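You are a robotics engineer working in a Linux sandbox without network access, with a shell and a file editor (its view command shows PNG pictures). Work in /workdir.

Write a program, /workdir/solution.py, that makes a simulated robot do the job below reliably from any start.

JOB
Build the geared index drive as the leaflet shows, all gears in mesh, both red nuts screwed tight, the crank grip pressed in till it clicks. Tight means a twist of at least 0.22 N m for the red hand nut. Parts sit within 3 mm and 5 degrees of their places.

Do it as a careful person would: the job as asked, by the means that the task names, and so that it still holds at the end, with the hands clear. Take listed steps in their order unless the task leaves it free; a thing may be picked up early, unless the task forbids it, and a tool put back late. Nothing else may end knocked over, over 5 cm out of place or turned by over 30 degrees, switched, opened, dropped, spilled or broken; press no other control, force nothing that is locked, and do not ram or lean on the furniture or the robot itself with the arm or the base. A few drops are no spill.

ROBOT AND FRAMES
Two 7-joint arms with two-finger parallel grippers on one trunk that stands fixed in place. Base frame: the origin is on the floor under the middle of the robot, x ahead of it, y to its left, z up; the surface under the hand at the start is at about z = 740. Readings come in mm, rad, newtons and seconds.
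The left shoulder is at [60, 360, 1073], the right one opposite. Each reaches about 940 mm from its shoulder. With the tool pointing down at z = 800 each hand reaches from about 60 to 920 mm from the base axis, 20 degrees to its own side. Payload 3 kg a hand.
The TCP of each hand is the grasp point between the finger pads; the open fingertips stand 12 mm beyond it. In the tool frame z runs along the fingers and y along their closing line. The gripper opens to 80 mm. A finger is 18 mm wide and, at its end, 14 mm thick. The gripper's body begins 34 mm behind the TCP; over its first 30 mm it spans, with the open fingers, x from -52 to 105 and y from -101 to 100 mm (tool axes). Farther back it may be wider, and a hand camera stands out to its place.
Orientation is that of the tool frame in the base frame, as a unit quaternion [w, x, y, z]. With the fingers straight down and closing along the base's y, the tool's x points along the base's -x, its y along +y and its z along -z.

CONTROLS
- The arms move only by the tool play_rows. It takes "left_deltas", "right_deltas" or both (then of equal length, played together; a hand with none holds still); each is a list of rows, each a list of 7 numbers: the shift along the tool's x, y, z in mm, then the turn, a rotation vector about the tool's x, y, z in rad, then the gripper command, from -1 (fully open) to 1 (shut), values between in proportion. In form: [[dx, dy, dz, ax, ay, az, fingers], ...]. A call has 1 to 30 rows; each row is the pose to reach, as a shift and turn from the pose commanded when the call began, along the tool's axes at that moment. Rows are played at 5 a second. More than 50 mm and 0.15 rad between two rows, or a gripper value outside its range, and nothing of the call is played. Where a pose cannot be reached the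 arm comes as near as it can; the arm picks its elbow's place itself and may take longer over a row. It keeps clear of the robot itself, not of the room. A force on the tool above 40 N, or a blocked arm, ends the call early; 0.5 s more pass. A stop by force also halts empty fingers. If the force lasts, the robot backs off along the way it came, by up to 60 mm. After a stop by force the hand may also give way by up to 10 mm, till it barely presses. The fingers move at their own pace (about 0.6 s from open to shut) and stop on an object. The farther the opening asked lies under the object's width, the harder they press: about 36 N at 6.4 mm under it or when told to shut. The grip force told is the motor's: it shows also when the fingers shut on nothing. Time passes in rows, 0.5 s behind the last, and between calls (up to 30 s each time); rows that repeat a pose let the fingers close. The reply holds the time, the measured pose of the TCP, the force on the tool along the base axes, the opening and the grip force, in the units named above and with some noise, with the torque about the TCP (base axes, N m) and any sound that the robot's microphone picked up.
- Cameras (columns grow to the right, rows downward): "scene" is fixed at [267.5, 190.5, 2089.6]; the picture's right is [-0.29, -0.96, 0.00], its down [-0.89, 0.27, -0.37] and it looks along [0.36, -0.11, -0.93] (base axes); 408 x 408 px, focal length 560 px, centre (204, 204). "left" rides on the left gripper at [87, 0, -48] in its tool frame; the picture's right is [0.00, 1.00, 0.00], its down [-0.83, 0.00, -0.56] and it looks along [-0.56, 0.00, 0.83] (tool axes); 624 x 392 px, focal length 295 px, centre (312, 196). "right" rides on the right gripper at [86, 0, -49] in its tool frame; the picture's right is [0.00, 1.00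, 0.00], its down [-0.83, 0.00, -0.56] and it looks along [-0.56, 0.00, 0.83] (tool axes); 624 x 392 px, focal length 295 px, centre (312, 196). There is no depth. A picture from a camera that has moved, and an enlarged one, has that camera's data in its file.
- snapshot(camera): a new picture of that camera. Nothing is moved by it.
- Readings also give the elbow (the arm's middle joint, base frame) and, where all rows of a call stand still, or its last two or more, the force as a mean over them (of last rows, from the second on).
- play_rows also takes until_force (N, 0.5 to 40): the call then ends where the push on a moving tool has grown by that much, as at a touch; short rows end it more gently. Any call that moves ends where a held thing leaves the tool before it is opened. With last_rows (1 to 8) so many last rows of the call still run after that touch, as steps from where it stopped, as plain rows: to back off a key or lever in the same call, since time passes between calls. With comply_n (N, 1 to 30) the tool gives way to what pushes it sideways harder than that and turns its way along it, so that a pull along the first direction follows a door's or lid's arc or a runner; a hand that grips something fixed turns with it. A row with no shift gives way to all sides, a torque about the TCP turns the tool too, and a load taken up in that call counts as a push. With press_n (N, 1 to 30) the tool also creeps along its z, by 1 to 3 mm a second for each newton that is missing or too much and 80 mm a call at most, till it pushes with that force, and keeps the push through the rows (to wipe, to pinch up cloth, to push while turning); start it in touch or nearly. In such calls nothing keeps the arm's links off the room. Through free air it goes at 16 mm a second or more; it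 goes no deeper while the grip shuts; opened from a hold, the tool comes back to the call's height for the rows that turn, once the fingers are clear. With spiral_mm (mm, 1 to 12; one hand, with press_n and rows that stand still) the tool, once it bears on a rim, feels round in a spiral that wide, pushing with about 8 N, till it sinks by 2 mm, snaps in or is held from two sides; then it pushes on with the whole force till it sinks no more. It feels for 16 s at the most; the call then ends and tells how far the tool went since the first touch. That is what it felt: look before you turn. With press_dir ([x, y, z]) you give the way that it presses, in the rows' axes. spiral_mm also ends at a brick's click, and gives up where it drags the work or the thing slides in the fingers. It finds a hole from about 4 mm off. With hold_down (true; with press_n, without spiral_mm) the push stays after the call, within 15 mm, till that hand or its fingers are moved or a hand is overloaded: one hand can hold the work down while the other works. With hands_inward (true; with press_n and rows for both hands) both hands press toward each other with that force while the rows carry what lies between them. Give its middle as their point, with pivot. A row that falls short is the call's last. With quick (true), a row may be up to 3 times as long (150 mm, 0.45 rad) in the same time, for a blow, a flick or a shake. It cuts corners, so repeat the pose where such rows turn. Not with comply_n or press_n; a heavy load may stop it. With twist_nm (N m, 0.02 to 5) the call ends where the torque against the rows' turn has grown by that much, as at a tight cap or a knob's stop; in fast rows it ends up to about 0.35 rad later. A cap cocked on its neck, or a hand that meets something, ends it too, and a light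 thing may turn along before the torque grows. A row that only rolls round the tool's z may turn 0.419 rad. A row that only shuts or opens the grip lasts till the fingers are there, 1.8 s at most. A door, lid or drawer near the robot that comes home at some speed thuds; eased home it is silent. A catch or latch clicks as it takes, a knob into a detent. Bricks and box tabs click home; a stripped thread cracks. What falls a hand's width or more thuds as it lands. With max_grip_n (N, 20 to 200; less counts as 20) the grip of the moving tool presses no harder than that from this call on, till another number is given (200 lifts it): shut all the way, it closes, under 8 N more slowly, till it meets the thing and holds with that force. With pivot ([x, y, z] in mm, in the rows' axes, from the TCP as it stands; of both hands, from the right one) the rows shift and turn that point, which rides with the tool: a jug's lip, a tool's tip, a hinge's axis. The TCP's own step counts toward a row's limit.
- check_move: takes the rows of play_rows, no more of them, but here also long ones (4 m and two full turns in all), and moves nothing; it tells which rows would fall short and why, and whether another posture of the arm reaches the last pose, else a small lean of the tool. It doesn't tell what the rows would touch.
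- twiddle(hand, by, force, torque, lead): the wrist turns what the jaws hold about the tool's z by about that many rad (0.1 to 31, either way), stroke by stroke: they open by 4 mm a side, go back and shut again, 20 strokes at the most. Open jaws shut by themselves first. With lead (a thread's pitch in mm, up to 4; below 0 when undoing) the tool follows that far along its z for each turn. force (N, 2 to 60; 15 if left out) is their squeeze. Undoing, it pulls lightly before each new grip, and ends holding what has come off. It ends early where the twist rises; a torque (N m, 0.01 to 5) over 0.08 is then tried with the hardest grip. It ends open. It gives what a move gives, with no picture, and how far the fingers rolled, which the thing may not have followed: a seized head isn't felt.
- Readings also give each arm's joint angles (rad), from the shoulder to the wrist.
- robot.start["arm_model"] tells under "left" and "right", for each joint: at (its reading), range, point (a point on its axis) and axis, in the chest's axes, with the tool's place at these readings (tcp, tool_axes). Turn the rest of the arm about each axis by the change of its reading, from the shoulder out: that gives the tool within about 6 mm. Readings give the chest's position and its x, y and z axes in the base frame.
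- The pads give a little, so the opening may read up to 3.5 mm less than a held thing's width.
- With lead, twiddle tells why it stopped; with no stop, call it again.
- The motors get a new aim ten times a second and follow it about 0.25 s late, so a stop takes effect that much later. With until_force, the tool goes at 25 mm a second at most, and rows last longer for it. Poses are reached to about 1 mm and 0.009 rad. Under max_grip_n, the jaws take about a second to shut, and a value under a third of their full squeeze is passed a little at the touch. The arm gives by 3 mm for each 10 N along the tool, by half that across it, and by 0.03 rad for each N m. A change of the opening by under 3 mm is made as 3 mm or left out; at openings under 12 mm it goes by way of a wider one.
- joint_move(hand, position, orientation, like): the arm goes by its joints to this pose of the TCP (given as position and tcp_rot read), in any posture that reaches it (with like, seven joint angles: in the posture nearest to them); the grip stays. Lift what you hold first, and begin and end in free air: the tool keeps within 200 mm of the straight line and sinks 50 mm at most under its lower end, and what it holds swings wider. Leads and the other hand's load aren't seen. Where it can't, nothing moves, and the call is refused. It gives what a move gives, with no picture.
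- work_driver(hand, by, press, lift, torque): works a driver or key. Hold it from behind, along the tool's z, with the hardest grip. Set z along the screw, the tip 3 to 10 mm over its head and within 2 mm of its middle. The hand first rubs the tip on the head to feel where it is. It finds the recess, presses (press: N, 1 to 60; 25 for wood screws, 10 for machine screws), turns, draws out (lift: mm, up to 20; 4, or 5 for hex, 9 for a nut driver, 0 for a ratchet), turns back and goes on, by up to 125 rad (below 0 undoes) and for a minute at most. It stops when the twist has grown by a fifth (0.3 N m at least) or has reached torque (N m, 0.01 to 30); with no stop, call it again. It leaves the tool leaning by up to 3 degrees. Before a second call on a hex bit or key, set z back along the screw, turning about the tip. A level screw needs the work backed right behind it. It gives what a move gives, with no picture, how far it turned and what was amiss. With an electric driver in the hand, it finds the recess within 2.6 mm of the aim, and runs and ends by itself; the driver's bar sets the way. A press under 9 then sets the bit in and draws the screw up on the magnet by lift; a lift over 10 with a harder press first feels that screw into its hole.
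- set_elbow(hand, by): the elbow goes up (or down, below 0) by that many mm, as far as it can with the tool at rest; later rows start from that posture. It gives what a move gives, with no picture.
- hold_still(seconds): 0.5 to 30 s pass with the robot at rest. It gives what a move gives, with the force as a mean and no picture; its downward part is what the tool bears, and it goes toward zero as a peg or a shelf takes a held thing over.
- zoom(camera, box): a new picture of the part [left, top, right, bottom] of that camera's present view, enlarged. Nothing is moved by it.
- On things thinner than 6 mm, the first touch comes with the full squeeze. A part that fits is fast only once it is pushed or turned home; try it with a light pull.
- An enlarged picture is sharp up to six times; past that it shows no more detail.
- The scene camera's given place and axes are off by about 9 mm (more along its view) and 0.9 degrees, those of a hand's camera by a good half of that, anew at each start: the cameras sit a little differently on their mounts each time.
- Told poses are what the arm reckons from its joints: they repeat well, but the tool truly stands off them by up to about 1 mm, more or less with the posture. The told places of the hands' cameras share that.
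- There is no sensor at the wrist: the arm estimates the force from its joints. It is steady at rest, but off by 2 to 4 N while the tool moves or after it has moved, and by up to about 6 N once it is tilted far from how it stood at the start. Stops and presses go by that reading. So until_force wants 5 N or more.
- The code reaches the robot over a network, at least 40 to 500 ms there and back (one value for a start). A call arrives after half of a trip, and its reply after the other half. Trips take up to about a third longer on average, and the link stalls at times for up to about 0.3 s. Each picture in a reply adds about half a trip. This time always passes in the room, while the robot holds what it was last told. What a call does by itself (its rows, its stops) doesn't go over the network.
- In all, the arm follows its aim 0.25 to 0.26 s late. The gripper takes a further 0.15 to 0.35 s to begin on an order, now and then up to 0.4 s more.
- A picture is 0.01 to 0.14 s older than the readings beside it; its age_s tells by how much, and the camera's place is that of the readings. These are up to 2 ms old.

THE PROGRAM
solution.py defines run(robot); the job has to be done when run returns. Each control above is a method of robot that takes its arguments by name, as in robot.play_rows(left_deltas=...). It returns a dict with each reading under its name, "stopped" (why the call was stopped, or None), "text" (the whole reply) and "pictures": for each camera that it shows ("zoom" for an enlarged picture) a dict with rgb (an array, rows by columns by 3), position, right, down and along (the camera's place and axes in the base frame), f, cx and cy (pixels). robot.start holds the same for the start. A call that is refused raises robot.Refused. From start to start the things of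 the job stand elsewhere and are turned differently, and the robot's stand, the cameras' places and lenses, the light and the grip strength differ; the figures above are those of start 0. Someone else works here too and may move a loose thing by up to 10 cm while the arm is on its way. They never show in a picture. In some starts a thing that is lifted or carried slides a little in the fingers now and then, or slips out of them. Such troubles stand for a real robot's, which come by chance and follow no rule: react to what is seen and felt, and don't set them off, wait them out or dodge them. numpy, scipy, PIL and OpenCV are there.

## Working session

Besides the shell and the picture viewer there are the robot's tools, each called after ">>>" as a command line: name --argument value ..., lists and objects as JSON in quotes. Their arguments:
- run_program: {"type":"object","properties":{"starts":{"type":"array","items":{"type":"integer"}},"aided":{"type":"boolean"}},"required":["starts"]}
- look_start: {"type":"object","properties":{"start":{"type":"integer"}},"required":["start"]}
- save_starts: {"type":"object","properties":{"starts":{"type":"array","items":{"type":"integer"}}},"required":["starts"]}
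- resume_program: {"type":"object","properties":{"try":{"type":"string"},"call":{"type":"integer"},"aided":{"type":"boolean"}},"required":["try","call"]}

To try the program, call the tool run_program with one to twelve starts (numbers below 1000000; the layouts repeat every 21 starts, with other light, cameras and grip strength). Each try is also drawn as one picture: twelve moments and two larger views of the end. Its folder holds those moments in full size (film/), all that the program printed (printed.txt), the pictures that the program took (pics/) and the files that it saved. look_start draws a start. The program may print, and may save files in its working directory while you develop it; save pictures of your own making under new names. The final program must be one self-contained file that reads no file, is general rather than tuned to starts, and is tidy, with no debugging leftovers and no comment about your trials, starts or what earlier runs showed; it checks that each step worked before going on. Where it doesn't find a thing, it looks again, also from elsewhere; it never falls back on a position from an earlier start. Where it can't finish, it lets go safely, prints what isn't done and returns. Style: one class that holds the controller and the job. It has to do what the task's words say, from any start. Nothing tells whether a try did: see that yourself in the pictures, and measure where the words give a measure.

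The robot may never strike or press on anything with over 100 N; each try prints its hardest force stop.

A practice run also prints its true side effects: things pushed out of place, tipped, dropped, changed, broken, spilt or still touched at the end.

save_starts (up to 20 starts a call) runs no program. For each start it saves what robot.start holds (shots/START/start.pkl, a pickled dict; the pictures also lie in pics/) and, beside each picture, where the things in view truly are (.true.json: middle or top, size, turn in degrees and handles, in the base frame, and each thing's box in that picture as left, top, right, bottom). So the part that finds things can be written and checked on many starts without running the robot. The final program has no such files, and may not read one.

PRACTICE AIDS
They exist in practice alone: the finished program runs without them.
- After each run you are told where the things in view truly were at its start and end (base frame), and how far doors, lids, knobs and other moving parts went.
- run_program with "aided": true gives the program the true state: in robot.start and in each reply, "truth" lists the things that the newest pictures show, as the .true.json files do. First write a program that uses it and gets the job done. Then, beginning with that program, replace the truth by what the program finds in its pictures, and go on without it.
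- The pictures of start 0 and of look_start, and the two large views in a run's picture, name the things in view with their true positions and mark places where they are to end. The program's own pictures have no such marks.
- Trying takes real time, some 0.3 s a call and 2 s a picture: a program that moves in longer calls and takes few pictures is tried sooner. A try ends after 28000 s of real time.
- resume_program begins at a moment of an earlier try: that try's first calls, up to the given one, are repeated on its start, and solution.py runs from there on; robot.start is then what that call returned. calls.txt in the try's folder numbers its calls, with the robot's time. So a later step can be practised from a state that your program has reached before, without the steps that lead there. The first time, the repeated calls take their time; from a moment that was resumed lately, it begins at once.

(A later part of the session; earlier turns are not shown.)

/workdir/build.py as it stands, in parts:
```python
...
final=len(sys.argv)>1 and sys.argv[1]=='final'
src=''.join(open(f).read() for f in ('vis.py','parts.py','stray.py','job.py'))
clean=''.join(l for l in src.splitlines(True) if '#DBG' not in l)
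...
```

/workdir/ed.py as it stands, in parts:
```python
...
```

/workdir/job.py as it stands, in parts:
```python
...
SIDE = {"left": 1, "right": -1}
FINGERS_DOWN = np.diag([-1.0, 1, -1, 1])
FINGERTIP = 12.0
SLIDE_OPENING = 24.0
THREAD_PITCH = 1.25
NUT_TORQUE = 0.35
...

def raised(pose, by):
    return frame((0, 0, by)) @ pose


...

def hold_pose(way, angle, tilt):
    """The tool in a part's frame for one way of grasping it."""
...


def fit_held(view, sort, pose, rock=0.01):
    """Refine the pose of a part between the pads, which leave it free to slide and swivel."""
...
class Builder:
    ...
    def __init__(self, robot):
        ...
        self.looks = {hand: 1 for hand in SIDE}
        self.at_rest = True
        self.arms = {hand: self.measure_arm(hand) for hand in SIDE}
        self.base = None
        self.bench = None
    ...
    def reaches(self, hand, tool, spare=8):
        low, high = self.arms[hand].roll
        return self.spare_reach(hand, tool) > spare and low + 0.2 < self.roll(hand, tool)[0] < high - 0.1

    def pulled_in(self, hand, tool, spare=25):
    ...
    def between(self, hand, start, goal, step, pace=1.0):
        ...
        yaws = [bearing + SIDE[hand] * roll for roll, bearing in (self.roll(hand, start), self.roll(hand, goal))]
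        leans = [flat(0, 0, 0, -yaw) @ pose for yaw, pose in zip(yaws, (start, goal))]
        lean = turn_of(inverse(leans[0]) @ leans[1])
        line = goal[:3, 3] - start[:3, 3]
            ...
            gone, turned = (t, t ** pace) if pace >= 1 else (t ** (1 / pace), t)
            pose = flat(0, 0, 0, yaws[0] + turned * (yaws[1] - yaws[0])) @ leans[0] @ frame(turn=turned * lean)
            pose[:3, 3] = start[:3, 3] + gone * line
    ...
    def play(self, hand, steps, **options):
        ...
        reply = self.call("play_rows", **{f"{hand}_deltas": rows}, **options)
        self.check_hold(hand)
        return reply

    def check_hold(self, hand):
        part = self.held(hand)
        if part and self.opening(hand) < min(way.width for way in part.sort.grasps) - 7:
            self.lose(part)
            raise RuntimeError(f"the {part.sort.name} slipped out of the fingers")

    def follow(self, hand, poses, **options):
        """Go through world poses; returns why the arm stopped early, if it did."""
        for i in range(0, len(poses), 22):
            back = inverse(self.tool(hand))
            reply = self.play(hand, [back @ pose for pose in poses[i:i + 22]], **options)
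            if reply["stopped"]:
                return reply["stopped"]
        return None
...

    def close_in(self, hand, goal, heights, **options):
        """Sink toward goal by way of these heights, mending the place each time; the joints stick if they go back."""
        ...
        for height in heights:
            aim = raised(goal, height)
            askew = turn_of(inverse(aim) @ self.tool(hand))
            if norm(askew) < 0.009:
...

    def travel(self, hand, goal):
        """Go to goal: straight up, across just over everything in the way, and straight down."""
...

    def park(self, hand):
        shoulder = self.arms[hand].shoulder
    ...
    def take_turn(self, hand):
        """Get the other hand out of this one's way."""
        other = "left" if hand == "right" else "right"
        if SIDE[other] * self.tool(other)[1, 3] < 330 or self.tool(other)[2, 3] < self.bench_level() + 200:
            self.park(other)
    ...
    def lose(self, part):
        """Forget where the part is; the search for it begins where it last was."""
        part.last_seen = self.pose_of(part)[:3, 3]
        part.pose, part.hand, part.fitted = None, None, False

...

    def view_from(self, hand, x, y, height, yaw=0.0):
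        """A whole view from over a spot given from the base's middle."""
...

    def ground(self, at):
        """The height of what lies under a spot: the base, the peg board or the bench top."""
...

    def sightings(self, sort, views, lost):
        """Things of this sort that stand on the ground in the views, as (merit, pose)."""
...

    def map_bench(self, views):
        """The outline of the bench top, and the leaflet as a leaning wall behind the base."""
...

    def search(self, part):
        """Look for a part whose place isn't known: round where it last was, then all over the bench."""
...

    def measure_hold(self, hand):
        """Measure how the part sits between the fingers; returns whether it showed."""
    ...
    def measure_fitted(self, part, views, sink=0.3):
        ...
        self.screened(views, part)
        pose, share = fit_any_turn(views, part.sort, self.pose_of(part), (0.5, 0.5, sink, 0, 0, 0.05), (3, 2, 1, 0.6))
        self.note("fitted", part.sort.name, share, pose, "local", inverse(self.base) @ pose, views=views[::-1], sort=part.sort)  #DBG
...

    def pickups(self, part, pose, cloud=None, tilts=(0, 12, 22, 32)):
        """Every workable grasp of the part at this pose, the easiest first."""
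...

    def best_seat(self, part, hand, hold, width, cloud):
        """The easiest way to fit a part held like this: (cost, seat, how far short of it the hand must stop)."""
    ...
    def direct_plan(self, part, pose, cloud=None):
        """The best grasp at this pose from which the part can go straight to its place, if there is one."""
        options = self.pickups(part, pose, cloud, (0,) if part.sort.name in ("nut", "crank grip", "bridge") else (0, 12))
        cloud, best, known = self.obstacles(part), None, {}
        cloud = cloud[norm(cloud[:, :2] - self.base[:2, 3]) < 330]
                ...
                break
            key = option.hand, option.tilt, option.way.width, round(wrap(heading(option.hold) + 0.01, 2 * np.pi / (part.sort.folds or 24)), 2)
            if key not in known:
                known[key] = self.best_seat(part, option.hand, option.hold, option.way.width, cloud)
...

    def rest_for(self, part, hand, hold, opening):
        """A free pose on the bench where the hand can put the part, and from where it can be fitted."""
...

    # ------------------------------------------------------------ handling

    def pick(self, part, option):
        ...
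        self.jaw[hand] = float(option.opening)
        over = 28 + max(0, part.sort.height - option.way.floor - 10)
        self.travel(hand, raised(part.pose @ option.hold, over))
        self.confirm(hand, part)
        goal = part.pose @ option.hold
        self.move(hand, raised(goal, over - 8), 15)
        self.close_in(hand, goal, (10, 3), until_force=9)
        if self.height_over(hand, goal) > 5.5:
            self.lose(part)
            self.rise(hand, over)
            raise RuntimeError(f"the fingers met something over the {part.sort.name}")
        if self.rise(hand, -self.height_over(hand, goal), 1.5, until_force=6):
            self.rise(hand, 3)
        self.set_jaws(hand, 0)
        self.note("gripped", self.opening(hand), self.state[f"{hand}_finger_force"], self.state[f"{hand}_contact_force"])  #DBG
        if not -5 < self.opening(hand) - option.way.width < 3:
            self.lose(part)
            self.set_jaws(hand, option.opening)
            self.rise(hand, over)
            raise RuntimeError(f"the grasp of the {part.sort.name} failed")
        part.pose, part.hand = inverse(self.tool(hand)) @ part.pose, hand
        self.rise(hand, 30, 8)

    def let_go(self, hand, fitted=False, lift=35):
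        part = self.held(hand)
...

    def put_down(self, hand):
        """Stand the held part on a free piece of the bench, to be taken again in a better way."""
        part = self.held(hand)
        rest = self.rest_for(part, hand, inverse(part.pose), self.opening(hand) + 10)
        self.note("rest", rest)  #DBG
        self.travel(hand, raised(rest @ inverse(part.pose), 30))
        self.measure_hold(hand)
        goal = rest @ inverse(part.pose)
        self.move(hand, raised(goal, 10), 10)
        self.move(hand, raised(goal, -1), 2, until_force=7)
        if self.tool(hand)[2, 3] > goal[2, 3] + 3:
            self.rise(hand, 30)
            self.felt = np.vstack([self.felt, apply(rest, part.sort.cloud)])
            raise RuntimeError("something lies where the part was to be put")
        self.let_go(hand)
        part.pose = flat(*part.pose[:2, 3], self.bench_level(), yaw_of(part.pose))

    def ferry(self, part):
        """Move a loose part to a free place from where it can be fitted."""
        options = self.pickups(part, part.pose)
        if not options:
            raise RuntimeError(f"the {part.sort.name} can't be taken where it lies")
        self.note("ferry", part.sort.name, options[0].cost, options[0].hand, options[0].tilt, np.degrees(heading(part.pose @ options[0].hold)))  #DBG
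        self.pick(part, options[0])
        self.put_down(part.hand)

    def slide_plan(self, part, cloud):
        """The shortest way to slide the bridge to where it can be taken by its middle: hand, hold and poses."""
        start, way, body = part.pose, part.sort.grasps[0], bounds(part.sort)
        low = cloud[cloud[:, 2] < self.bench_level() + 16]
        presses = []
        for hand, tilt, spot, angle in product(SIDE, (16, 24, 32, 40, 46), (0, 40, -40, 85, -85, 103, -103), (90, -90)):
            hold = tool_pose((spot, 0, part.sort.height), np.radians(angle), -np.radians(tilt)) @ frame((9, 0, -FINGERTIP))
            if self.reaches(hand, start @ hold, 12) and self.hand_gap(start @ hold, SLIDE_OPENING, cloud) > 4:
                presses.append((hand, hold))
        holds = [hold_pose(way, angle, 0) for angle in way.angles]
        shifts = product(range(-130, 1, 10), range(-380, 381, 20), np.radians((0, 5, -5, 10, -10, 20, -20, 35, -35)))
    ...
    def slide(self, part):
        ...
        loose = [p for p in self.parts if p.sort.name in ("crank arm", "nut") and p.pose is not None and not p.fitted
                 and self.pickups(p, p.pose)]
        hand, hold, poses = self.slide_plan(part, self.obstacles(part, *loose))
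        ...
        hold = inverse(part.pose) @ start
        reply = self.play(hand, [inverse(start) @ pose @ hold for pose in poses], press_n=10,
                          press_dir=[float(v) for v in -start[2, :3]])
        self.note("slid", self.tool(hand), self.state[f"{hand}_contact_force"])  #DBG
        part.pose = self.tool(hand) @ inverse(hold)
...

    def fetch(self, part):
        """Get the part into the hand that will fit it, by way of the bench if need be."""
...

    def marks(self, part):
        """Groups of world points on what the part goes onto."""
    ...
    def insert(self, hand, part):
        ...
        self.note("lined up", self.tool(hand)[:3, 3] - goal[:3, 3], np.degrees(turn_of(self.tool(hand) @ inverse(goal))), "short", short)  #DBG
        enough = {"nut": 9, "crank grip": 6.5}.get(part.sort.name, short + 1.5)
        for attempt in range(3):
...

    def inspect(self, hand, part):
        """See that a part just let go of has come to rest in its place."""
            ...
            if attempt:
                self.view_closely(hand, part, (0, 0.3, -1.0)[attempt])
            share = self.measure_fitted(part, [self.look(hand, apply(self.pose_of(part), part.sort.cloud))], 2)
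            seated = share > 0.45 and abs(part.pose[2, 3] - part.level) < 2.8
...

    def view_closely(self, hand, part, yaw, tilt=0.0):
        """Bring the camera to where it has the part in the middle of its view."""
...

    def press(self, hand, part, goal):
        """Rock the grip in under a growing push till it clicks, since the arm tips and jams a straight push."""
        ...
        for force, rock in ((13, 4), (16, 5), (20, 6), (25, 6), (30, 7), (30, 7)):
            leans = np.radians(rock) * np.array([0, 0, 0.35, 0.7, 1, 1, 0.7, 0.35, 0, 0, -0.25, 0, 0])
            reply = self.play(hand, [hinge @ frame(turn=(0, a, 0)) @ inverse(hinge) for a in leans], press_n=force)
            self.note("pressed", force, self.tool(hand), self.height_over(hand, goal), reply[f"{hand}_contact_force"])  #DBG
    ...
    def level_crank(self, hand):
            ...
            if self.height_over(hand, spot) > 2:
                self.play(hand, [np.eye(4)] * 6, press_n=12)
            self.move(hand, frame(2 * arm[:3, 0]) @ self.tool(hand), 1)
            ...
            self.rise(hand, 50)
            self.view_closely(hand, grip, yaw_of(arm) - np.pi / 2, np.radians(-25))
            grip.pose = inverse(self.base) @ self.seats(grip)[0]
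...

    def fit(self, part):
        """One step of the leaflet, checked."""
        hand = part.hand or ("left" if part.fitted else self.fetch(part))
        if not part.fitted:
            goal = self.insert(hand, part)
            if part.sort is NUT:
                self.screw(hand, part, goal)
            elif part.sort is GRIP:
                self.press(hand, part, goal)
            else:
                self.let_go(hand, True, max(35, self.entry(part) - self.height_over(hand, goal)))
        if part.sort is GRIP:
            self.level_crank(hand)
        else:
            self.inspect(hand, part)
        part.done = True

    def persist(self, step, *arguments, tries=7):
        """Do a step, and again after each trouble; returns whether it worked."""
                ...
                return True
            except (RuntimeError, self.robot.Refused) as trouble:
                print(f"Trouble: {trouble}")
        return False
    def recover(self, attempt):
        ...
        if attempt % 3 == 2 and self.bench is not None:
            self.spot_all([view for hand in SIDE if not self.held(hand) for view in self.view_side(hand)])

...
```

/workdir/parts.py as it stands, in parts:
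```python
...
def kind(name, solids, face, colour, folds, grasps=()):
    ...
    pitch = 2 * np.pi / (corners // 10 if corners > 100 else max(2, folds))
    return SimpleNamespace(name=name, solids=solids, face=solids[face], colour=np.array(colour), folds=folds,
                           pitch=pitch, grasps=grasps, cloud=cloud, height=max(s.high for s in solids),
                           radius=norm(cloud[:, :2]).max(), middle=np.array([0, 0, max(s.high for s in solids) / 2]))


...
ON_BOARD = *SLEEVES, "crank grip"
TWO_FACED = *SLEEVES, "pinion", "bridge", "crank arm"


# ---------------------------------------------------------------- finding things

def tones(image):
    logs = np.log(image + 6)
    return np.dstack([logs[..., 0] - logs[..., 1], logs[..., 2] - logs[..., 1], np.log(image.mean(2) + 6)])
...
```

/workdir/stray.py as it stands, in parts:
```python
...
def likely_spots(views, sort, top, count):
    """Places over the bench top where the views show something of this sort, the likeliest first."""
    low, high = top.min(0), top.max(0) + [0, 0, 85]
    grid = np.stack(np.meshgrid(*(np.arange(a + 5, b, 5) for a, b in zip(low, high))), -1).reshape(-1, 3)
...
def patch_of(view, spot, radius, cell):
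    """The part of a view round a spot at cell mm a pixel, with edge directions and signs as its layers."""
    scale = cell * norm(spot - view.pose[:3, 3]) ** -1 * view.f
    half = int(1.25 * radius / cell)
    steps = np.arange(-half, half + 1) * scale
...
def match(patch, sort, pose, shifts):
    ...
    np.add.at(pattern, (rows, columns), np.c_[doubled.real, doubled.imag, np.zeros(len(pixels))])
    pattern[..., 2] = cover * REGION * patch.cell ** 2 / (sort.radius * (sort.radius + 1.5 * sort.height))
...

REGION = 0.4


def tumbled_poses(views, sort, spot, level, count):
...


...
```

```bash
cd /workdir && grep -h "twiddle>" runs/017_start24/log.txt | cut -c1-330 | sort | uniq | head -8; python3 - <<'E'
from ed import Ed
e=Ed('stray.py')
e.rep("top.max(0) + [0, 0, 85]","top.max(0) + [0, 0, 100]")
e.between('REGION = 0.4','def distinct','''def tumbled_poses(views, sort, spot, level, count):
    """Poses of any attitude near a spot that suit the views, by a random search that narrows."""
    chance = np.random.default_rng(0)
    levers = np.array([norm(np.cross(sort.cloud - sort.middle, axis)).max() for axis in np.eye(3)])
    turns = Rotation.random(9000, random_state=0)
    turns = turns[turns.as_matrix()[:, 2, 2] > (0.9 if sort.name in BROAD else -1)][:400]
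    found = [(0, frame(spot, turn) @ frame(-sort.middle)) for turn in turns.as_rotvec()]
    for keep, copies, width, cell in ((400, 1, 10 + sort.extent / 2, 2.0), (40, 6, 6, 1.4), (20, 6, 3, 1.0)):
        patches = [patch_of(view, spot, 2.5 * sort.extent + 20, cell) for view in views]
        shifts = np.array(list(product(np.arange(-width, width + 0.1, max(cell, width / 8)), repeat=3)))
        seeds, found = distinct(sort, found, keep, 2 * cell * (copies > 1)), []
        for pose, copy in product(seeds, range(copies)):
            pose = pose @ frame(sort.middle, chance.normal(0, 2 * cell / levers * (copy > 0))) @ frame(-sort.middle)
            sunk = level - 3 - apply(pose, sort.cloud)[:, 2].min() - shifts[:, 2]
            merit = np.mean([match(patch, sort, pose, shifts) for patch in patches], axis=0) - sunk.clip(0, None) / 30
            found.append((merit.max(), frame(shifts[merit.argmax()]) @ pose))
    return distinct(sort, found, count, 3)


''')
e.rep("cover * REGION *","cover * 0.4 *")
e.rep("half = int(1.25 * radius / cell)","half = int(radius / cell)")
e.rep("scale = cell * norm(spot - view.pose[:3, 3]) ** -1 * view.f","scale = cell * view.f / norm(spot - view.pose[:3, 3])")
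e.rep("    if sort.name not in TWO_FACED:\n        other","    if sort is NUT:\n        other")
e.save()
e=Ed('parts.py')
e.rep('''    return SimpleNamespace(name=name, solids=solids, face=solids[face], colour=np.array(colour), folds=folds,
                           pitch=pitch, grasps=grasps, cloud=cloud, height=max(s.high for s in solids),
                           radius=norm(cloud[:, :2]).max(), middle=np.array([0, 0, max(s.high for s in solids) / 2]))
''','''    height, radius = max(solid.high for solid in solids), norm(cloud[:, :2]).max()
    return SimpleNamespace(name=name, solids=solids, face=solids[face], colour=np.array(colour), folds=folds,
                           pitch=pitch, grasps=grasps, cloud=cloud, height=height, radius=radius,
                           middle=np.array([0, 0, height / 2]), extent=np.hypot(radius, height / 2))
''')
e.rep('''TWO_FACED = *SLEEVES, "pinion", "bridge", "crank arm"
''','''TWO_FACED = *SLEEVES, "pinion", "bridge", "crank arm"
BROAD = "middle gear", "index gear", "bridge"

# The greatest lean in degrees from which a part rights itself, then the leans at which it stays lying.
RESTING = {"white spacer": (45, 90), "blue spacer": (30, 90), "pillar": (10, 90), "nut": (26, 41, 90, 180),
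           "crank gear": (48, 125), "crank grip": (10, 90)}
''')
e.save()

e=Ed()
e.rep('''FINGERS_DOWN = np''','''UP = np.array([0.0, 0, 1])
FINGERS_DOWN = np''')
e.rep('''FINGERTIP = 12.0
''','''FINGERTIP = 12.0
MOST_TILT = np.radians(55)
''')
e.rep('''def raised(pose, by):
    return frame((0, 0, by)) @ pose
''','''def raised(pose, by, up=UP):
    return frame(by * up) @ pose


def leans(pose):
    return lean_of(pose) > 0.005
''')
e.between('def hold_pose','def fit_held','''def hold_pose(way, angle, tilt=0):
    """The tool in a part's frame for one way of grasping it; the more degrees of tilt, the deeper the pads' corner."""
    if abs(tilt) > 100:
        return frame((0, 0, 2 * way.middle), (np.pi, 0, 0)) @ hold_pose(way, -angle, np.copysign(180, tilt) - tilt)
    side = np.copysign(1, tilt)
    corner = tool_pose((-side * max(9 - abs(tilt) / 5, -6), 0, way.floor), 0, np.radians(tilt))
    return flat(0, 0, 0, angle - np.pi / 2) @ corner @ frame((-side * 9, 0, -FINGERTIP))


def holds_at(way, pose, most_tilt):
    """The holds worth trying on a part at this pose, as (tool in the part's frame, tilt, weakness)."""
    tilts = [t for t in (0, 12, -12, *range(22, 180, 8), *range(-22, -180, -8)) if abs(t) <= most_tilt]
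    angles, shallows = way.angles, [0]
    if leans(pose):
        level = np.arctan2(pose[2, 0], -pose[2, 1])
        angles = np.r_[angles, [level, level + np.pi] * (len(angles) > 4)]
        angles = [a for a in angles if abs(pose[2, :2] @ (np.cos(a), np.sin(a))) < (0.2 if len(angles) > 4 else 0.45)]
        shallows = np.linspace(0, min(5, way.middle - way.floor), 3)
    holds = [(hold_pose(way, angle, tilt), tilt) for angle, tilt in product(angles, tilts)]
    return [(hold @ frame((0, 0, -by)), tilt, by) for hold, tilt in holds for by in shallows
            if (pose @ hold)[2, 2] < -np.cos(MOST_TILT)]


def set_down(sort, hold, opening):
    """How best to let go of a part held like this: the cost, its pose then and the pose it settles in, over the origin."""
    def grounded(lean):
        pose = frame(turn=np.radians(lean) * hold[:3, 1])
        return raised(pose, -np.min(sort.cloud @ pose[2, :3]))

    rights, *lies = RESTING.get(sort.name, (35,))
    rests = [(lean, 0) for lean in range(0, rights + 1, 2)] + list(product(range(-8, 9, 4), lies))
    options = []
    for (off, rest), side in product(rests, (1, -1)):
        pose = grounded(side * (rest + off))
        drop = max(0, 4 - lowest(pose @ hold, hand_boxes(opening)))
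        if drop < 4 and (pose @ hold)[2, 2] < -np.cos(MOST_TILT):
            cost = abs(off) / 3 + 3 * drop + (30 + rest / 3 if rest else 100 * (sort is GRIP))
            options.append(SimpleNamespace(cost=cost, pose=raised(pose, drop), settled=grounded(side * rest)))
    return min(options, key=lambda option: option.cost, default=None)


''')
e.rep('''        self.at_rest = True
''','''        self.at_rest = True
        self.active = "left"
''')
e.rep('''        return self.spare_reach(hand, tool) > spare and low + 0.2 < self.roll(hand, tool)[0] < high - 0.1
''','''        return (self.spare_reach(hand, tool) > spare and low + 0.2 < self.roll(hand, tool)[0] < high - 0.1
                and tool[2, 2] < -np.cos(MOST_TILT + 0.05))
''')
e.between('''        self.check_hold(hand)
''','    def follow','''        part = self.held(hand)
        if part and ("left the tool" in (reply["stopped"] or "")
                     or self.opening(hand) < min(way.width for way in part.sort.grasps) - 7):
            self.lose(part)
            raise RuntimeError(f"the {part.sort.name} slipped out of the fingers")
        return reply

    def bear(self, hand, steps, force, **options):
        """Play steps while pushing straight down with this force."""
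        return self.play(hand, steps, press_n=force, press_dir=[float(v) for v in -self.tool(hand)[2, :3]], **options)

''')
e.rep("def close_in(self, hand, goal, heights, **options):","def close_in(self, hand, goal, heights, up=UP, **options):")
e.rep("aim = raised(goal, height)\n            askew","aim = raised(goal, height, up)\n            askew")
e.between('    def travel(','    def park(','''    def route(self, hand, goal, step, pace):
        """Poses from over the hand to over goal that stay in reach and just clear what stands between, if there are any."""
        start, cloud = self.tool(hand), self.obstacles()
        poses = [self.pulled_in(hand, pose, 5) for pose in [start] + self.between(hand, start, goal, step, pace)]
        levels = []
        for pose in poses:
            near = cloud[norm(cloud[:, :2] - pose[:2, 3]) < 270]
            floor = min(start[2, 3], goal[2, 3]) if self.held(hand) else max(pose[2, 3], self.bench_level() + 75)
            clear = (z for z in floor + np.arange(0, 260, 8) if self.gap(hand, raised(pose, z - pose[2, 3]), near) > 12)
            levels.append(next(clear, None))
            if levels[-1] is None:
                return None
        levels = np.r_[max(levels[0], start[2, 3]), levels[1:-1], max(levels[-1], goal[2, 3])]
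        levels = np.minimum(np.maximum.accumulate(levels), np.maximum.accumulate(levels[::-1])[::-1])
        return [raised(pose, z - pose[2, 3]) for pose, z in zip(poses, maximum_filter1d(levels, 3))]

    def travel(self, hand, goal):
        """Go to goal, carrying no higher than need be."""
        step, routes = 26 if self.held(hand) else 44, []
        for pace in (1, 2.5, 0.4):
            route = self.route(hand, goal, step, pace)
            if route:
                routes.append((max(pose[2, 3] for pose in route), route))
                if routes[-1][0] < max(goal[2, 3], self.tool(hand)[2, 3], self.bench_level() + 150) + 20:
                    break
        if not routes:
            raise RuntimeError("no clear way for the hand")
        route = min(routes, key=lambda r: r[0])[1]
        corners = [self.tool(hand), route[0], *route, route[-1], goal]
        stopped = self.follow(hand, [p for a, b in zip(corners, corners[1:]) for p in self.between(hand, a, b, step + 3)])
        if stopped or norm(self.tool(hand)[:3, 3] - goal[:3, 3]) > 8:
            raise RuntimeError(f"the {hand} hand didn't get there ({stopped})")

''')
e.rep('''        other = "left" if hand == "right" else "right"
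''','''        self.active, other = hand, "left" if hand == "right" else "right"
''')
e.rep('''        part.last_seen = self.pose_of(part)[:3, 3]
''','''        at = apply(self.pose_of(part), part.sort.middle)
        part.last_seen = np.r_[at[:2], min(at[2], self.bench_level() + 35)]
''')
e.between('    def view_from(','    def ground(','''    def view_from(self, hand, tool):
        """A whole view from this pose, or from as near it as the arm's reach and the leaflet allow."""
        self.take_turn(hand)
        self.jaw[hand] = 80.0
        tool = self.pulled_in(hand, tool)
        for _ in range(15):
            if box_gap(self.leaflet, tool, hand_boxes(80)) < 20:
                tool = frame((-10, 0, 0)) @ tool
        self.travel(hand, tool)
        return self.look(hand)

    def view_of(self, hand, at, distance, yaw, tilt=0.0):
        """A whole view with a world point in its middle."""
        tool = tool_pose((0, 0, 0), yaw, tilt)
        camera = tool @ self.lens[hand] @ self.mount[hand]
        return self.view_from(hand, frame(at - distance * camera[:3, 2] - camera[:3, 3]) @ tool)

    def view_side(self, hand):
        """Views of this hand's side of the bench."""
        return [self.view_from(hand, tool_pose(self.base[:3, 3] + (x, y, 215), 0)) for x, y in VIEW_SPOTS[hand]]

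    def survey(self):
        """Calibrate both cameras and find the bench top, the leaflet and every part."""
        self.find_base()
        views = self.calibrate("right")[:1] + self.view_side("right")
        views += self.calibrate("left")[:1] + self.view_side("left")
        for part in self.parts + [self.board]:
            self.spot(part, views)
        self.map_bench(views)
        for part in self.parts:
            if part.pose is not None and self.behind_leaflet(part.pose[:3, 3]):
                part.pose = None

''')
e.between('    def sightings(','    def map_bench(','''    def sightings(self, sort, views, heights):
        """Things of this sort that stand upright on the ground in the views and aren't known yet, as (merit, pose)."""
        taken = [pose[:3, 3] for _, pose in self.standing(BASE, self.board)]
        found = []
        for view, height in product(self.screened(views), heights):
            for merit, pose in find(view, sort, self.bench_level() + height):
                at = pose[:3, 3]
                ground = self.bench_level() + height if self.board.pose is None else self.ground(at)
                if (merit > 0.5 and abs(at[2] - ground) < 4.5 and not self.behind_leaflet(at)
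                        and all(norm(other - at) > 15 for other in taken)):
                    in_socket = sort is GRIP and ground > self.bench_level()
                    found.append((merit, flat(*at[:2], ground + in_socket, yaw_of(pose))))
        return sorted(found, key=lambda f: -f[0])

    def spot(self, part, views):
        """Find a loose thing that stands upright; one that was seen before is taken to be there or near there."""
        sort, before, part.pose = part.sort, part.pose, None
        usual = BOARD_HEIGHT if sort.name in ON_BOARD else 0
        found = []
        if before is None:
            found = self.sightings(sort, views, {usual})
        elif any(in_sight(view, apply(before, sort.cloud)).mean() > 0.9 for view in self.screened(views)):
            found = [f for f in self.sightings(sort, views, {usual, 0}) if norm(f[1][:3, 3] - before[:3, 3]) < 130]
        self.note("spot", sort.name, [(round(m, 2), p[:3, 3].round()) for m, p in found[:6]])  #DBG
        part.pose = found[0][1] if found else before

    def refresh(self, views):
        """Follow the loose things that may have been shifted since they were seen."""
        for part in [self.board] + self.parts:
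            if part.pose is not None and not (part.fitted or part.hand or leans(part.pose)):
                self.spot(part, views)
        return views

''')
e.between('    def search(','    def measure_hold(','''    def hints(self, sort, views):
        """Spots where the views show something unknown that may be of this sort, the likeliest first."""
        rim = ring_samples(np.float64(self.bench[:, 0]), 20)[0]
        top = np.c_[rim, np.full(len(rim), self.bench_level())]
        spots = [apply(pose, sort.middle) for _, pose in self.sightings(sort, views, (0, BOARD_HEIGHT, BASE_HEIGHT))[:1]]
        for view in views:
            view.signs = signs_of(view, sort, top, self.leaflet)
        return spots + [spot for spot in likely_spots(views, sort, top, 4) if all(norm(spot - s) > 12 for s in spots)]

    def look_round(self, part, at):
        """Look at a spot from three sides for a lost part, however it lies; returns whether it was found."""
        sort, hand = part.sort, "left" if at[1] > self.base[1, 3] - 110 else "right"
        views = self.refresh([self.view_of(hand, at, 260, yaw) for yaw in (0, -1.1, 1.1)])
        best, best_share = None, 0.62
        for spot in self.hints(sort, views):
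            showing = [view for view in views if np.all(np.abs(project(view, spot) - view.centre) < view.size / 2)]
            if len(showing) > 1 and best_share < 0.76:
                pose, share = find_tumbled(showing, sort, spot, self.bench_level())
                middle = apply(pose, sort.middle)
                known = any(norm(apply(other, kind.middle) - middle) < 10 for kind, other in self.standing(BASE, self.board))
                self.note("tumbled", sort.name, share, pose, "spot", spot, "known", known, views=showing, sort=sort)  #DBG
                if share > best_share and not known:
                    best, best_share = pose, share
        if best is not None and lean_of(best) * sort.extent < 1.5:
            x, y, z = apply(best, sort.middle) - sort.middle
            ground = self.ground((x, y, z))
            best = flat(x, y, ground if abs(z - ground) < 2.5 else z, yaw_of(best))
        part.pose = best
        return best is not None

    def search(self, part):
        """Look for a lost part round where it last was, then all over the bench."""
        found = part.last_seen is not None and self.look_round(part, part.last_seen)
        if not found:
            views = self.refresh(self.view_side("left") + self.view_side("right"))
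            found = any(self.look_round(part, spot) for spot in self.hints(part.sort, views))
        part.last_seen = None
        if not found:
            raise RuntimeError(f"the {part.sort.name} wasn't found")

    def relocate(self, hand, part):
        """Measure a loose part from close by; returns whether it was there."""
        views = self.screened([self.look(hand, apply(part.pose, part.sort.cloud))], part)
        tip = 0.6 / part.sort.extent * leans(part.pose)
        pose, share = fit_any_turn(views, part.sort, part.pose, (3, 3, 0.7, tip, tip, 0.05), (5, 3, 1.5, 0.8, 0.6))
        self.note("relocate", part.sort.name, share, pose, views=views, sort=part.sort)  #DBG
        if share > 0.5:
            part.pose = pose
        else:
            self.lose(part)
        return share > 0.5

    def confirm(self, hand, part):
        """Measure a loose part from close by, and see that what was planned for it still holds."""
        seen, sort = part.pose, part.sort
        if not self.relocate(hand, part):
            raise RuntimeError(f"the {sort.name} isn't where it was seen")
        change = inverse(seen) @ part.pose
        turn = wrap(yaw_of(change), 2 * np.pi / (sort.folds or 1))
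        if norm(apply(change, sort.middle) - sort.middle) > 6 or max(abs(turn), lean_of(change)) > 0.15:
            raise RuntimeError(f"the {sort.name} has moved")
        part.pose = part.pose @ flat(0, 0, 0, turn - yaw_of(change))

''')
e.rep("(0.5, 0.5, sink, 0, 0, 0.05), (3, 2, 1, 0.6))","(1.2, 1.2, sink, 0, 0, 0.05), (4, 3, 2, 1, 0.6))")
e.between('    def pickups(','    def best_seat(','''    def pickups(self, part, pose, cloud=None, most_tilt=180):
        """Every workable grasp of the part at this pose, the easiest first."""
        cloud, own = self.obstacles(part) if cloud is None else cloud, apply(pose, part.sort.cloud)
        cloud = cloud[norm(cloud[:, :2] - pose[:2, 3]) < 260 + part.sort.radius]
        approach = [frame((0, 0, z)) for z in ((2.5, -12, -28) if leans(pose) else (0,))]
        options = []
        for rank, way in enumerate(part.sort.grasps):
            for hand, (hold, tilt, weakness) in product(SIDE, holds_at(way, pose, most_tilt)):
                tool = pose @ hold
                if not self.reaches(hand, tool) or lowest(tool, hand_boxes(way.width + 14)) < self.bench_level() + 1.5:
                    continue
                for play in (14, 7):
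                    opening = way.width + play
                    gap = min(self.hand_gap(tool @ step, opening, cloud) for step in approach)
                    if gap > 3.5:
                        break
                if gap > 1.5 and box_gap(own, tool, hand_boxes(opening)) > 1.5:
                    cost = self.strain(hand, tool, gap) + abs(tilt) / 3 + 2 * rank + (14 - play) / 4 + weakness
                    options.append(SimpleNamespace(hand=hand, hold=hold, way=way, opening=opening, tilt=tilt, cost=cost))
        return sorted(options, key=lambda option: option.cost)

''')
e.rep('''        options = self.pickups(part, pose, cloud, (0,) if part.sort.name in ("nut", "crank grip", "bridge") else (0, 12))
''','''        if part.mate and not part.mate.fitted:
            return None
        options = self.pickups(part, pose, cloud, {"bridge": 0, "crank grip": 55}.get(part.sort.name, 12))
''')
e.rep('''            key = option.hand, option.tilt, option.way.width, round(wrap(heading(option.hold) + 0.01, 2 * np.pi / (part.sort.folds or 24)), 2)
''','''            turn = round(wrap(heading(option.hold) + 0.01, 2 * np.pi / (part.sort.folds or 24)), 2)
            key = option.hand, option.tilt, option.way.width, turn
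''')
e.between('    def rest_for(','    # ------------------------------------------------------------ handling','''    def ferry_plan(self, part, pose):
        """The best grasp at this pose for setting the part down elsewhere and more upright, if there is one."""
        best = None
        for option in self.pickups(part, pose):
            if best and option.cost > best[0]:
                break
            rest = set_down(part.sort, option.hold, option.opening)
            if rest and (best is None or option.cost + rest.cost < best[0]):
                best = option.cost + rest.cost, option
        return best

    def rest_for(self, hand):
        """A free pose on the bench where the hand can put its part, and from where the part is best taken again."""
        part, opening, cloud = self.held(hand), self.opening(hand) + 10, self.obstacles()
        hold, low = inverse(part.pose), cloud[cloud[:, 2] < self.bench_level() + 60]
        rest, options = set_down(part.sort, hold, opening), []
        spots = sorted(product(range(-230, 80, 25), range(-300, 400, 40)), key=lambda s: np.hypot(s[0] + 160, s[1] + 50))
        for at in self.base[:2, 3] + spots if rest else ():
            if norm(low[:, :2] - at).min() < 35 or cv2.pointPolygonTest(self.bench, tuple(map(float, at)), True) < 35:
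                continue
            places = []
            for yaw in np.radians(np.arange(0, 360, 15)):
                place = flat(*at, self.bench_level(), yaw + yaw_of(self.base))
                tool = place @ rest.pose @ hold
                if self.reaches(hand, tool, 20) and box_gap(low, place @ rest.pose, bounds(part.sort)) > 18:
                    gap = self.hand_gap(tool, opening, cloud)
                    if gap > 2:
                        places.append((self.strain(hand, tool, gap), place))
            for cost, place in sorted(places, key=lambda p: p[0])[:6:2]:
                pose = place @ rest.settled
                plan = self.direct_plan(part, pose) or leans(pose) and self.ferry_plan(part, pose)
                options.append((cost + (plan[0] if plan else 1000), place @ rest.pose))
            if sum(cost < 1000 for cost, _ in options) >= 3 or len(options) > 45:
                break
        if not options:
            raise RuntimeError(f"no free place to put the {part.sort.name}")
        return min(options, key=lambda option: option[0])[1]

''')
e.between('        over = 28 + max','''        self.set_jaws(hand, 0)''','''        over = 28 + max(0, part.sort.height - option.way.floor - 10)
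        up = -(part.pose @ option.hold)[:3, 2] if leans(part.pose) else UP
        self.travel(hand, raised(part.pose @ option.hold, over, up))
        self.confirm(hand, part)
        goal = part.pose @ option.hold
        self.move(hand, raised(goal, over - 8, up), 15)
        self.close_in(hand, goal, (10, 3), up, until_force=9)
        short = (self.tool(hand)[:3, 3] - goal[:3, 3]) @ up
        if short > 5.5:
            self.lose(part)
            self.move(hand, raised(self.tool(hand), over, up), 15)
            raise RuntimeError(f"the fingers met something over the {part.sort.name}")
        if self.move(hand, raised(self.tool(hand), -short, up), 1.5, until_force=6):
            self.rise(hand, 3)
''')
e.rep('''        if not -5 < self.opening(hand) - option.way.width < 3:
            self.lose(part)
            self.set_jaws(hand, option.opening)
            self.rise(hand, over)
''','''        if not -5 < self.opening(hand) - option.way.width < 4:
            self.lose(part)
            self.set_jaws(hand, option.opening)
            self.move(hand, raised(self.tool(hand), over, up), 15)
''')
e.rep("        self.rise(hand, 30, 8)\n\n    def let_go","        self.rise(hand, 22, 6)\n\n    def let_go")
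e.between('    def put_down(','    def slide_plan(','''    def put_down(self, hand):
        """Set the held part on a free piece of the bench, to be taken again in a better way."""
        part, rest = self.held(hand), self.rest_for(hand)
        self.note("rest", rest)  #DBG
        self.travel(hand, raised(rest @ inverse(part.pose), 22))
        self.measure_hold(hand)
        goal = rest @ inverse(part.pose)
        if self.hand_gap(goal, self.opening(hand), self.obstacles()) < -1 or not self.reaches(hand, goal):
            raise RuntimeError(f"the {part.sort.name} has shifted in the fingers")
        self.move(hand, raised(goal, 10), 10)
        self.move(hand, raised(goal, -1), 2, until_force=7)
        if self.height_over(hand, goal) > 5:
            self.rise(hand, 30)
            self.felt = np.vstack([self.felt, apply(rest, part.sort.cloud)])
            raise RuntimeError("something lies where the part was to be put")
        self.let_go(hand)
        part.pose = flat(*part.pose[:2, 3], self.bench_level(), yaw_of(part.pose))
        if leans(rest):
            self.lose(part)

    def ferry(self, part):
        """Move a loose part to a free place, and stand it up if it has fallen over."""
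        either_way = part.sort.name in TWO_FACED and lean_of(part.pose) > 1
        poses = [part.pose, flipped(part.sort, part.pose)][:1 + either_way]
        plans = [(*plan, pose) for pose in poses if (plan := self.ferry_plan(part, pose))]
        if not plans:
            raise RuntimeError(f"the {part.sort.name} can't be taken where it lies")
        _, option, part.pose = min(plans, key=lambda plan: plan[0])
        self.note("ferry", part.sort.name, _, option.cost, option.hand, option.tilt, part.pose @ option.hold)  #DBG
        self.pick(part, option)
        self.put_down(part.hand)

''')
e.rep("holds = [hold_pose(way, angle, 0) for angle in way.angles]","holds = [hold_pose(way, angle) for angle in way.angles]")
e.rep("and self.pickups(p, p.pose)]","and self.ferry_plan(p, p.pose)]")
e.rep('''        reply = self.play(hand, [inverse(start) @ pose @ hold for pose in poses], press_n=10,
                          press_dir=[float(v) for v in -start[2, :3]])
''','''        self.bear(hand, [inverse(start) @ pose @ hold for pose in poses], 10)
''')
e.between('    def fetch(','    def marks(','''    def in_place(self, part):
        """Whether a part that got away has come to rest just where it belongs."""
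        off = part.pose[:3, 3] - self.seats(part)[0][:3, 3]
        return (part.sort is not GRIP and lean_of(part.pose) < 0.1 and norm(off[:2]) < 3
                and -3 < off[2] < (10 if part.sort is NUT else 2.8))

    def fittable(self, part):
        """Whether a held part can go to its place as it is held."""
        hold = inverse(part.pose)
        return ((part.sort is GRIP or hold[2, 2] < -0.9)
                and self.best_seat(part, part.hand, hold, self.opening(part.hand), self.obstacles()))

    def fetch(self, part):
        """Get the part into a hand that can fit it, by way of the bench if need be."""
        for _ in range(16):
            if part.fitted or part.hand and self.fittable(part):
                return
            held = [p for p in self.parts if p.hand]
            lost = [p for p in self.parts if p.pose is None and (p is part or p.last_seen is not None)]
            on_base = [p for p in self.parts if p is not part and p.pose is not None and not (p.fitted or p.hand)
                       and self.ground(p.pose[:3, 3]) == self.base[2, 3] and self.ferry_plan(p, p.pose)]
            if held:
                self.put_down(held[0].hand)
            elif lost:
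                self.search(lost[0])
            elif on_base:
                self.ferry(on_base[0])
            elif self.in_place(part):
                part.pose, part.fitted = inverse(self.base) @ part.pose, True
            elif plan := self.direct_plan(part, part.pose):
                self.note("direct", part.sort.name, plan[0], plan[1].hand, plan[1].tilt, part.pose @ plan[1].hold)  #DBG
                self.pick(part, plan[1])
            elif part.sort is BRIDGE and not leans(part.pose) and part.pose[2, 3] < self.bench_level() + 4:
                self.slide(part)
            else:
                self.ferry(part)
        raise RuntimeError(f"the {part.sort.name} couldn't be brought within reach")

''')
e.between('        enough = {"nut"','    def inspect(','''        enough = {"nut": 9, "crank grip": 6.5}.get(part.sort.name, short + 4)
        for attempt in range(5):
            if attempt or not self.rise(hand, -6, 1, until_force=7):
                self.rise(hand, (short or -1) - self.height_over(hand, goal), 2.5, until_force=9)
            self.note("lowered", self.tool(hand)[:3, 3] - goal[:3, 3], self.state[f"{hand}_contact_force"], self.state[f"{hand}_moment"])  #DBG
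            if self.height_over(hand, goal) > enough and attempt < 4:
                self.ease_in(hand, part, goal, attempt)
            if self.height_over(hand, goal) < enough:
                return goal
        self.rise(hand, entry + 25 - self.height_over(hand, goal), 5)
        raise RuntimeError(f"the {part.sort.name} didn't go down")

    def ease_in(self, hand, part, goal, attempt):
        """Turn a gear that stands on its mate's teeth; else, under a light push, feel round or turn to and fro."""
        height, axis = self.height_over(hand, goal), part.pose @ frame((-13 if part.sort is ARM else 0, 0, 0))
        if part.sort.name in ("crank gear", "index gear") and height < 15:
            turn = flat(0, 0, 0, part.sort.pitch * (0.12, -0.12, 0.3, -0.3)[attempt])
            self.rise(hand, 15 - height, 2)
            self.move(hand, raised(goal @ axis @ turn @ inverse(axis), 15), 2)
        elif attempt % 2 == 0 and (part.sort.name in SQUARE_FITS or height > self.entry(part) - 5):
            self.bear(hand, [np.eye(4)] * 3, 8, spiral_mm=3)
        else:
            swing = min(0.09, (0.6 if part.sort is BRIDGE else 4) / part.sort.radius)
            turns = swing * np.sin(np.linspace(0, 4 * np.pi, 21)[1:]) * np.linspace(0.4, 1.1, 20)
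            self.bear(hand, [axis @ flat(0, 0, 0, a) @ inverse(axis) for a in turns], 6)
        self.note("eased", attempt, self.tool(hand)[:3, 3] - goal[:3, 3], self.tool(hand), self.state[f"{hand}_contact_force"])  #DBG

''')
e.rep("                self.view_closely(hand, part, (0, 0.3, -1.0)[attempt])\n","                self.view_of(hand, apply(self.pose_of(part), part.sort.middle), 200, (0, 0.3, -1.0)[attempt])\n")
e.between('    def view_closely(','    def press(','''    def screw(self, part):
        """Take the nut squarely where it sits on its stud, and run it down till it takes the torque on the bridge."""
        way, seat = NUT.grasps[0], self.base @ flat(*part.pin[:2], part.level, yaw_of(part.pose))
        options = [(hand, seat @ hold_pose(way, angle)) for hand, angle in product(SIDE, way.angles)]
        hand, goal = min(options, key=lambda o: self.strain(*o, 9) + 5 * (o[0] != self.active) + 99 * (not self.reaches(*o)))
        height = part.pose[2, 3] - part.level
        self.take_turn(hand)
        self.jaw[hand] = way.width + 13.0
        self.travel(hand, raised(goal, height + 35))
        self.close_in(hand, goal, (height + 18, height + 8, height), until_force=9)
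        tight = False
        for _ in range(8):
            reply = self.call("twiddle", hand=hand, by=31, force=15, torque=NUT_TORQUE, lead=THREAD_PITCH)
            self.note("twiddled", self.tool(hand), self.height_over(hand, goal), self.opening(hand), reply[f"{hand}_contact_force"], reply[f"{hand}_moment"])  #DBG
            height, resists = self.height_over(hand, goal), "torque asked" in (reply["stopped"] or "")
            tight, gone = resists and height < 2.5, "hold nothing" in reply["text"] or height < -4
            if tight or gone:
                break
            if resists:
                self.call("twiddle", hand=hand, by=-2, force=15, torque=2 * NUT_TORQUE, lead=-THREAD_PITCH)
        part.pose = flat(*part.pin[:2], part.level + max(0, height), heading(self.tool(hand)) - yaw_of(self.base))
        self.set_jaws(hand, 48)
        self.rise(hand, 35, 10)
        if gone:
            self.lose(part)
        if not tight:
            raise RuntimeError("the nut didn't get tight")

''')
e.rep('''            reply = self.play(hand, [hinge @ frame(turn=(0, a, 0)) @ inverse(hinge) for a in leans], press_n=force)''','''            reply = self.bear(hand, [hinge @ frame(turn=(0, a, 0)) @ inverse(hinge) for a in turns], force)''')
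e.rep("            leans = np.radians(rock)","            turns = np.radians(rock)")
e.rep('''        leans = [flat(0, 0, 0, -yaw) @ pose for yaw, pose in zip(yaws, (start, goal))]
        lean = turn_of(inverse(leans[0]) @ leans[1])''','''        first, last = (flat(0, 0, 0, -yaw) @ pose for yaw, pose in zip(yaws, (start, goal)))
        lean = turn_of(inverse(first) @ last)''')
e.rep("@ leans[0] @ frame","@ first @ frame")
e.rep("self.play(hand, [np.eye(4)] * 6, press_n=12)","self.bear(hand, [np.eye(4)] * 6, 12)")
e.rep("self.view_closely(hand, grip, yaw_of(arm) - np.pi / 2, np.radians(-25))","self.view_of(hand, apply(self.pose_of(grip), GRIP.middle), 200, yaw_of(arm) - np.pi / 2, np.radians(-25))")
e.between('    def fit(self','    def persist(','''    def fit(self, part):
        """One step of the leaflet, checked."""
        self.fetch(part)
        if hand := part.hand:
            goal = self.insert(hand, part)
            if part.sort is GRIP:
                self.press(hand, part, goal)
            else:
                self.let_go(hand, True, max(35, self.entry(part) - self.height_over(hand, goal)))
        if part.sort is NUT:
            self.screw(part)
        if part.sort is GRIP:
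            self.level_crank("left")
        else:
            self.inspect(self.active, part)
        part.done = True

''')
e.rep("tries=7","tries=10")
e.rep('''            except (RuntimeError, self.robot.Refused) as trouble:
''','''            except Exception as trouble:
                self.note("" if isinstance(trouble, RuntimeError) else traceback.format_exc())  #DBG
''')
e.rep('''            self.spot_all([view for hand in SIDE if not self.held(hand) for view in self.view_side(hand)])''','''            self.refresh([view for hand in SIDE if not self.held(hand) for view in self.view_side(hand)])''')
e.save()
e=Ed('vis.py'); e.rep("from scipy.optimize","from scipy.ndimage import maximum_filter1d\nfrom scipy.optimize"); e.save()
E
grep -n "level_crank\|check_hold\|spot_all\|view_closely" job.py; grep -h "direct crank grip" runs/017*/log.txt; sed -n 50,80p main_drop.py
```

```text
   <435 twiddle> the grip shut on nothing ['fingers rolled: 3.438', 'strokes: 3', 'stopped: the grip shut on nothing']
   <436 twiddle> the jaws are shut, and hold nothing ['fingers rolled: 0.0', 'strokes: 0', 'stopped: the jaws are shut, and hold nothing']
   <437 twiddle> the jaws are shut, and hold nothing ['fingers rolled: 0.0', 'strokes: 0', 'stopped: the jaws are shut, and hold nothing']
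   <438 twiddle> the jaws are shut, and hold nothing ['fingers rolled: 0.0', 'strokes: 0', 'stopped: the jaws are shut, and hold nothing']
   <439 twiddle> the jaws are shut, and hold nothing ['fingers rolled: 0.0', 'strokes: 0', 'stopped: the jaws are shut, and hold nothing']
   <440 twiddle> the jaws are shut, and hold nothing ['fingers rolled: 0.0', 'strokes: 0', 'stopped: the jaws are shut, and hold nothing']
   <441 twiddle> the jaws are shut, and hold nothing ['fingers rolled: 0.0', 'strokes: 0', 'stopped: the jaws are shut, and hold nothing']
   <442 twiddle> the jaws are shut, and hold nothing ['fingers rolled: 0.0', 'strokes: 0', 'stopped: the jaws are shut, and hold nothing']
1094:    def level_crank(self, hand):
1132:            self.level_crank("left")
[506 1132s]  direct crank grip 0.14 left 0 15.00
[522 1237s]  direct crank grip 0.14 left 0 -0.00
[489 1090s]  direct crank grip 0.13 left 0 -0.00
[469 1061s]  direct crank grip 0.07 left 0 -0.00
[518 1093s]  direct crank grip 0.14 left 0 15.00
[571 1205s]  direct crank grip 0.17 left 0 15.00
                hand = "left" if spot[1] > b.base[1, 3] - 130 else "right"
                b.take_turn(hand)
                views = []; truth = []
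                for yaw in (0, 1.1, -1.1):
                    tool = tool_pose((0, 0, 0), yaw)
                    camera = tool @ b.lens[hand] @ b.mount[hand]
                    b.jaw[hand] = 80.0
                    b.travel(hand, b.pulled_in(hand, frame(spot - 260 * camera[:3, 2] - camera[:3, 3]) @ tool))
                    views.append(b.look(hand)); truth.append(b.state.get("truth"))
                    r = robot.snapshot(camera="scene"); truth.append(r.get("truth"))
                pickle.dump(dict(state=b.dump(), views=[pack(v) for v in views], truth=truth, index=[p is part for p in b.parts].index(True), hand=hand), open(f"drop{k:02d}.pkl", "wb"))
                mine = [t for t in truth[-1] if NAMES.get(t["name"], t["name"]) == part.sort.name]
                b.log("DROP", k, part.sort.name, part.last_seen.round(), [(t["centre"], t["tilt"]) for t in mine])
                for t in mine:
                    if not any(p.pose is not None and norm(p.pose[:2, 3] - t["centre"][:2]) < 8 for p in b.parts):
                        h = np.array(t["size"]) / 2
                        b.felt = np.vstack([b.felt, np.array(list(product((-1, 0, 1), repeat=3))) * [h[:2].max() * .7, h[:2].max() * .7, 0] + [*t["centre"][:2], t["foot_top_z"][1]]])
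                k += 1
            except (RuntimeError, robot.Refused) as e:
                b.log("trouble", e)
                for hand in SIDE:
                    if b.held(hand): b.lose(b.held(hand)); b.set_jaws(hand, 80)
                b.recover(1)
    except Exception:
        print(traceback.format_exc())
```

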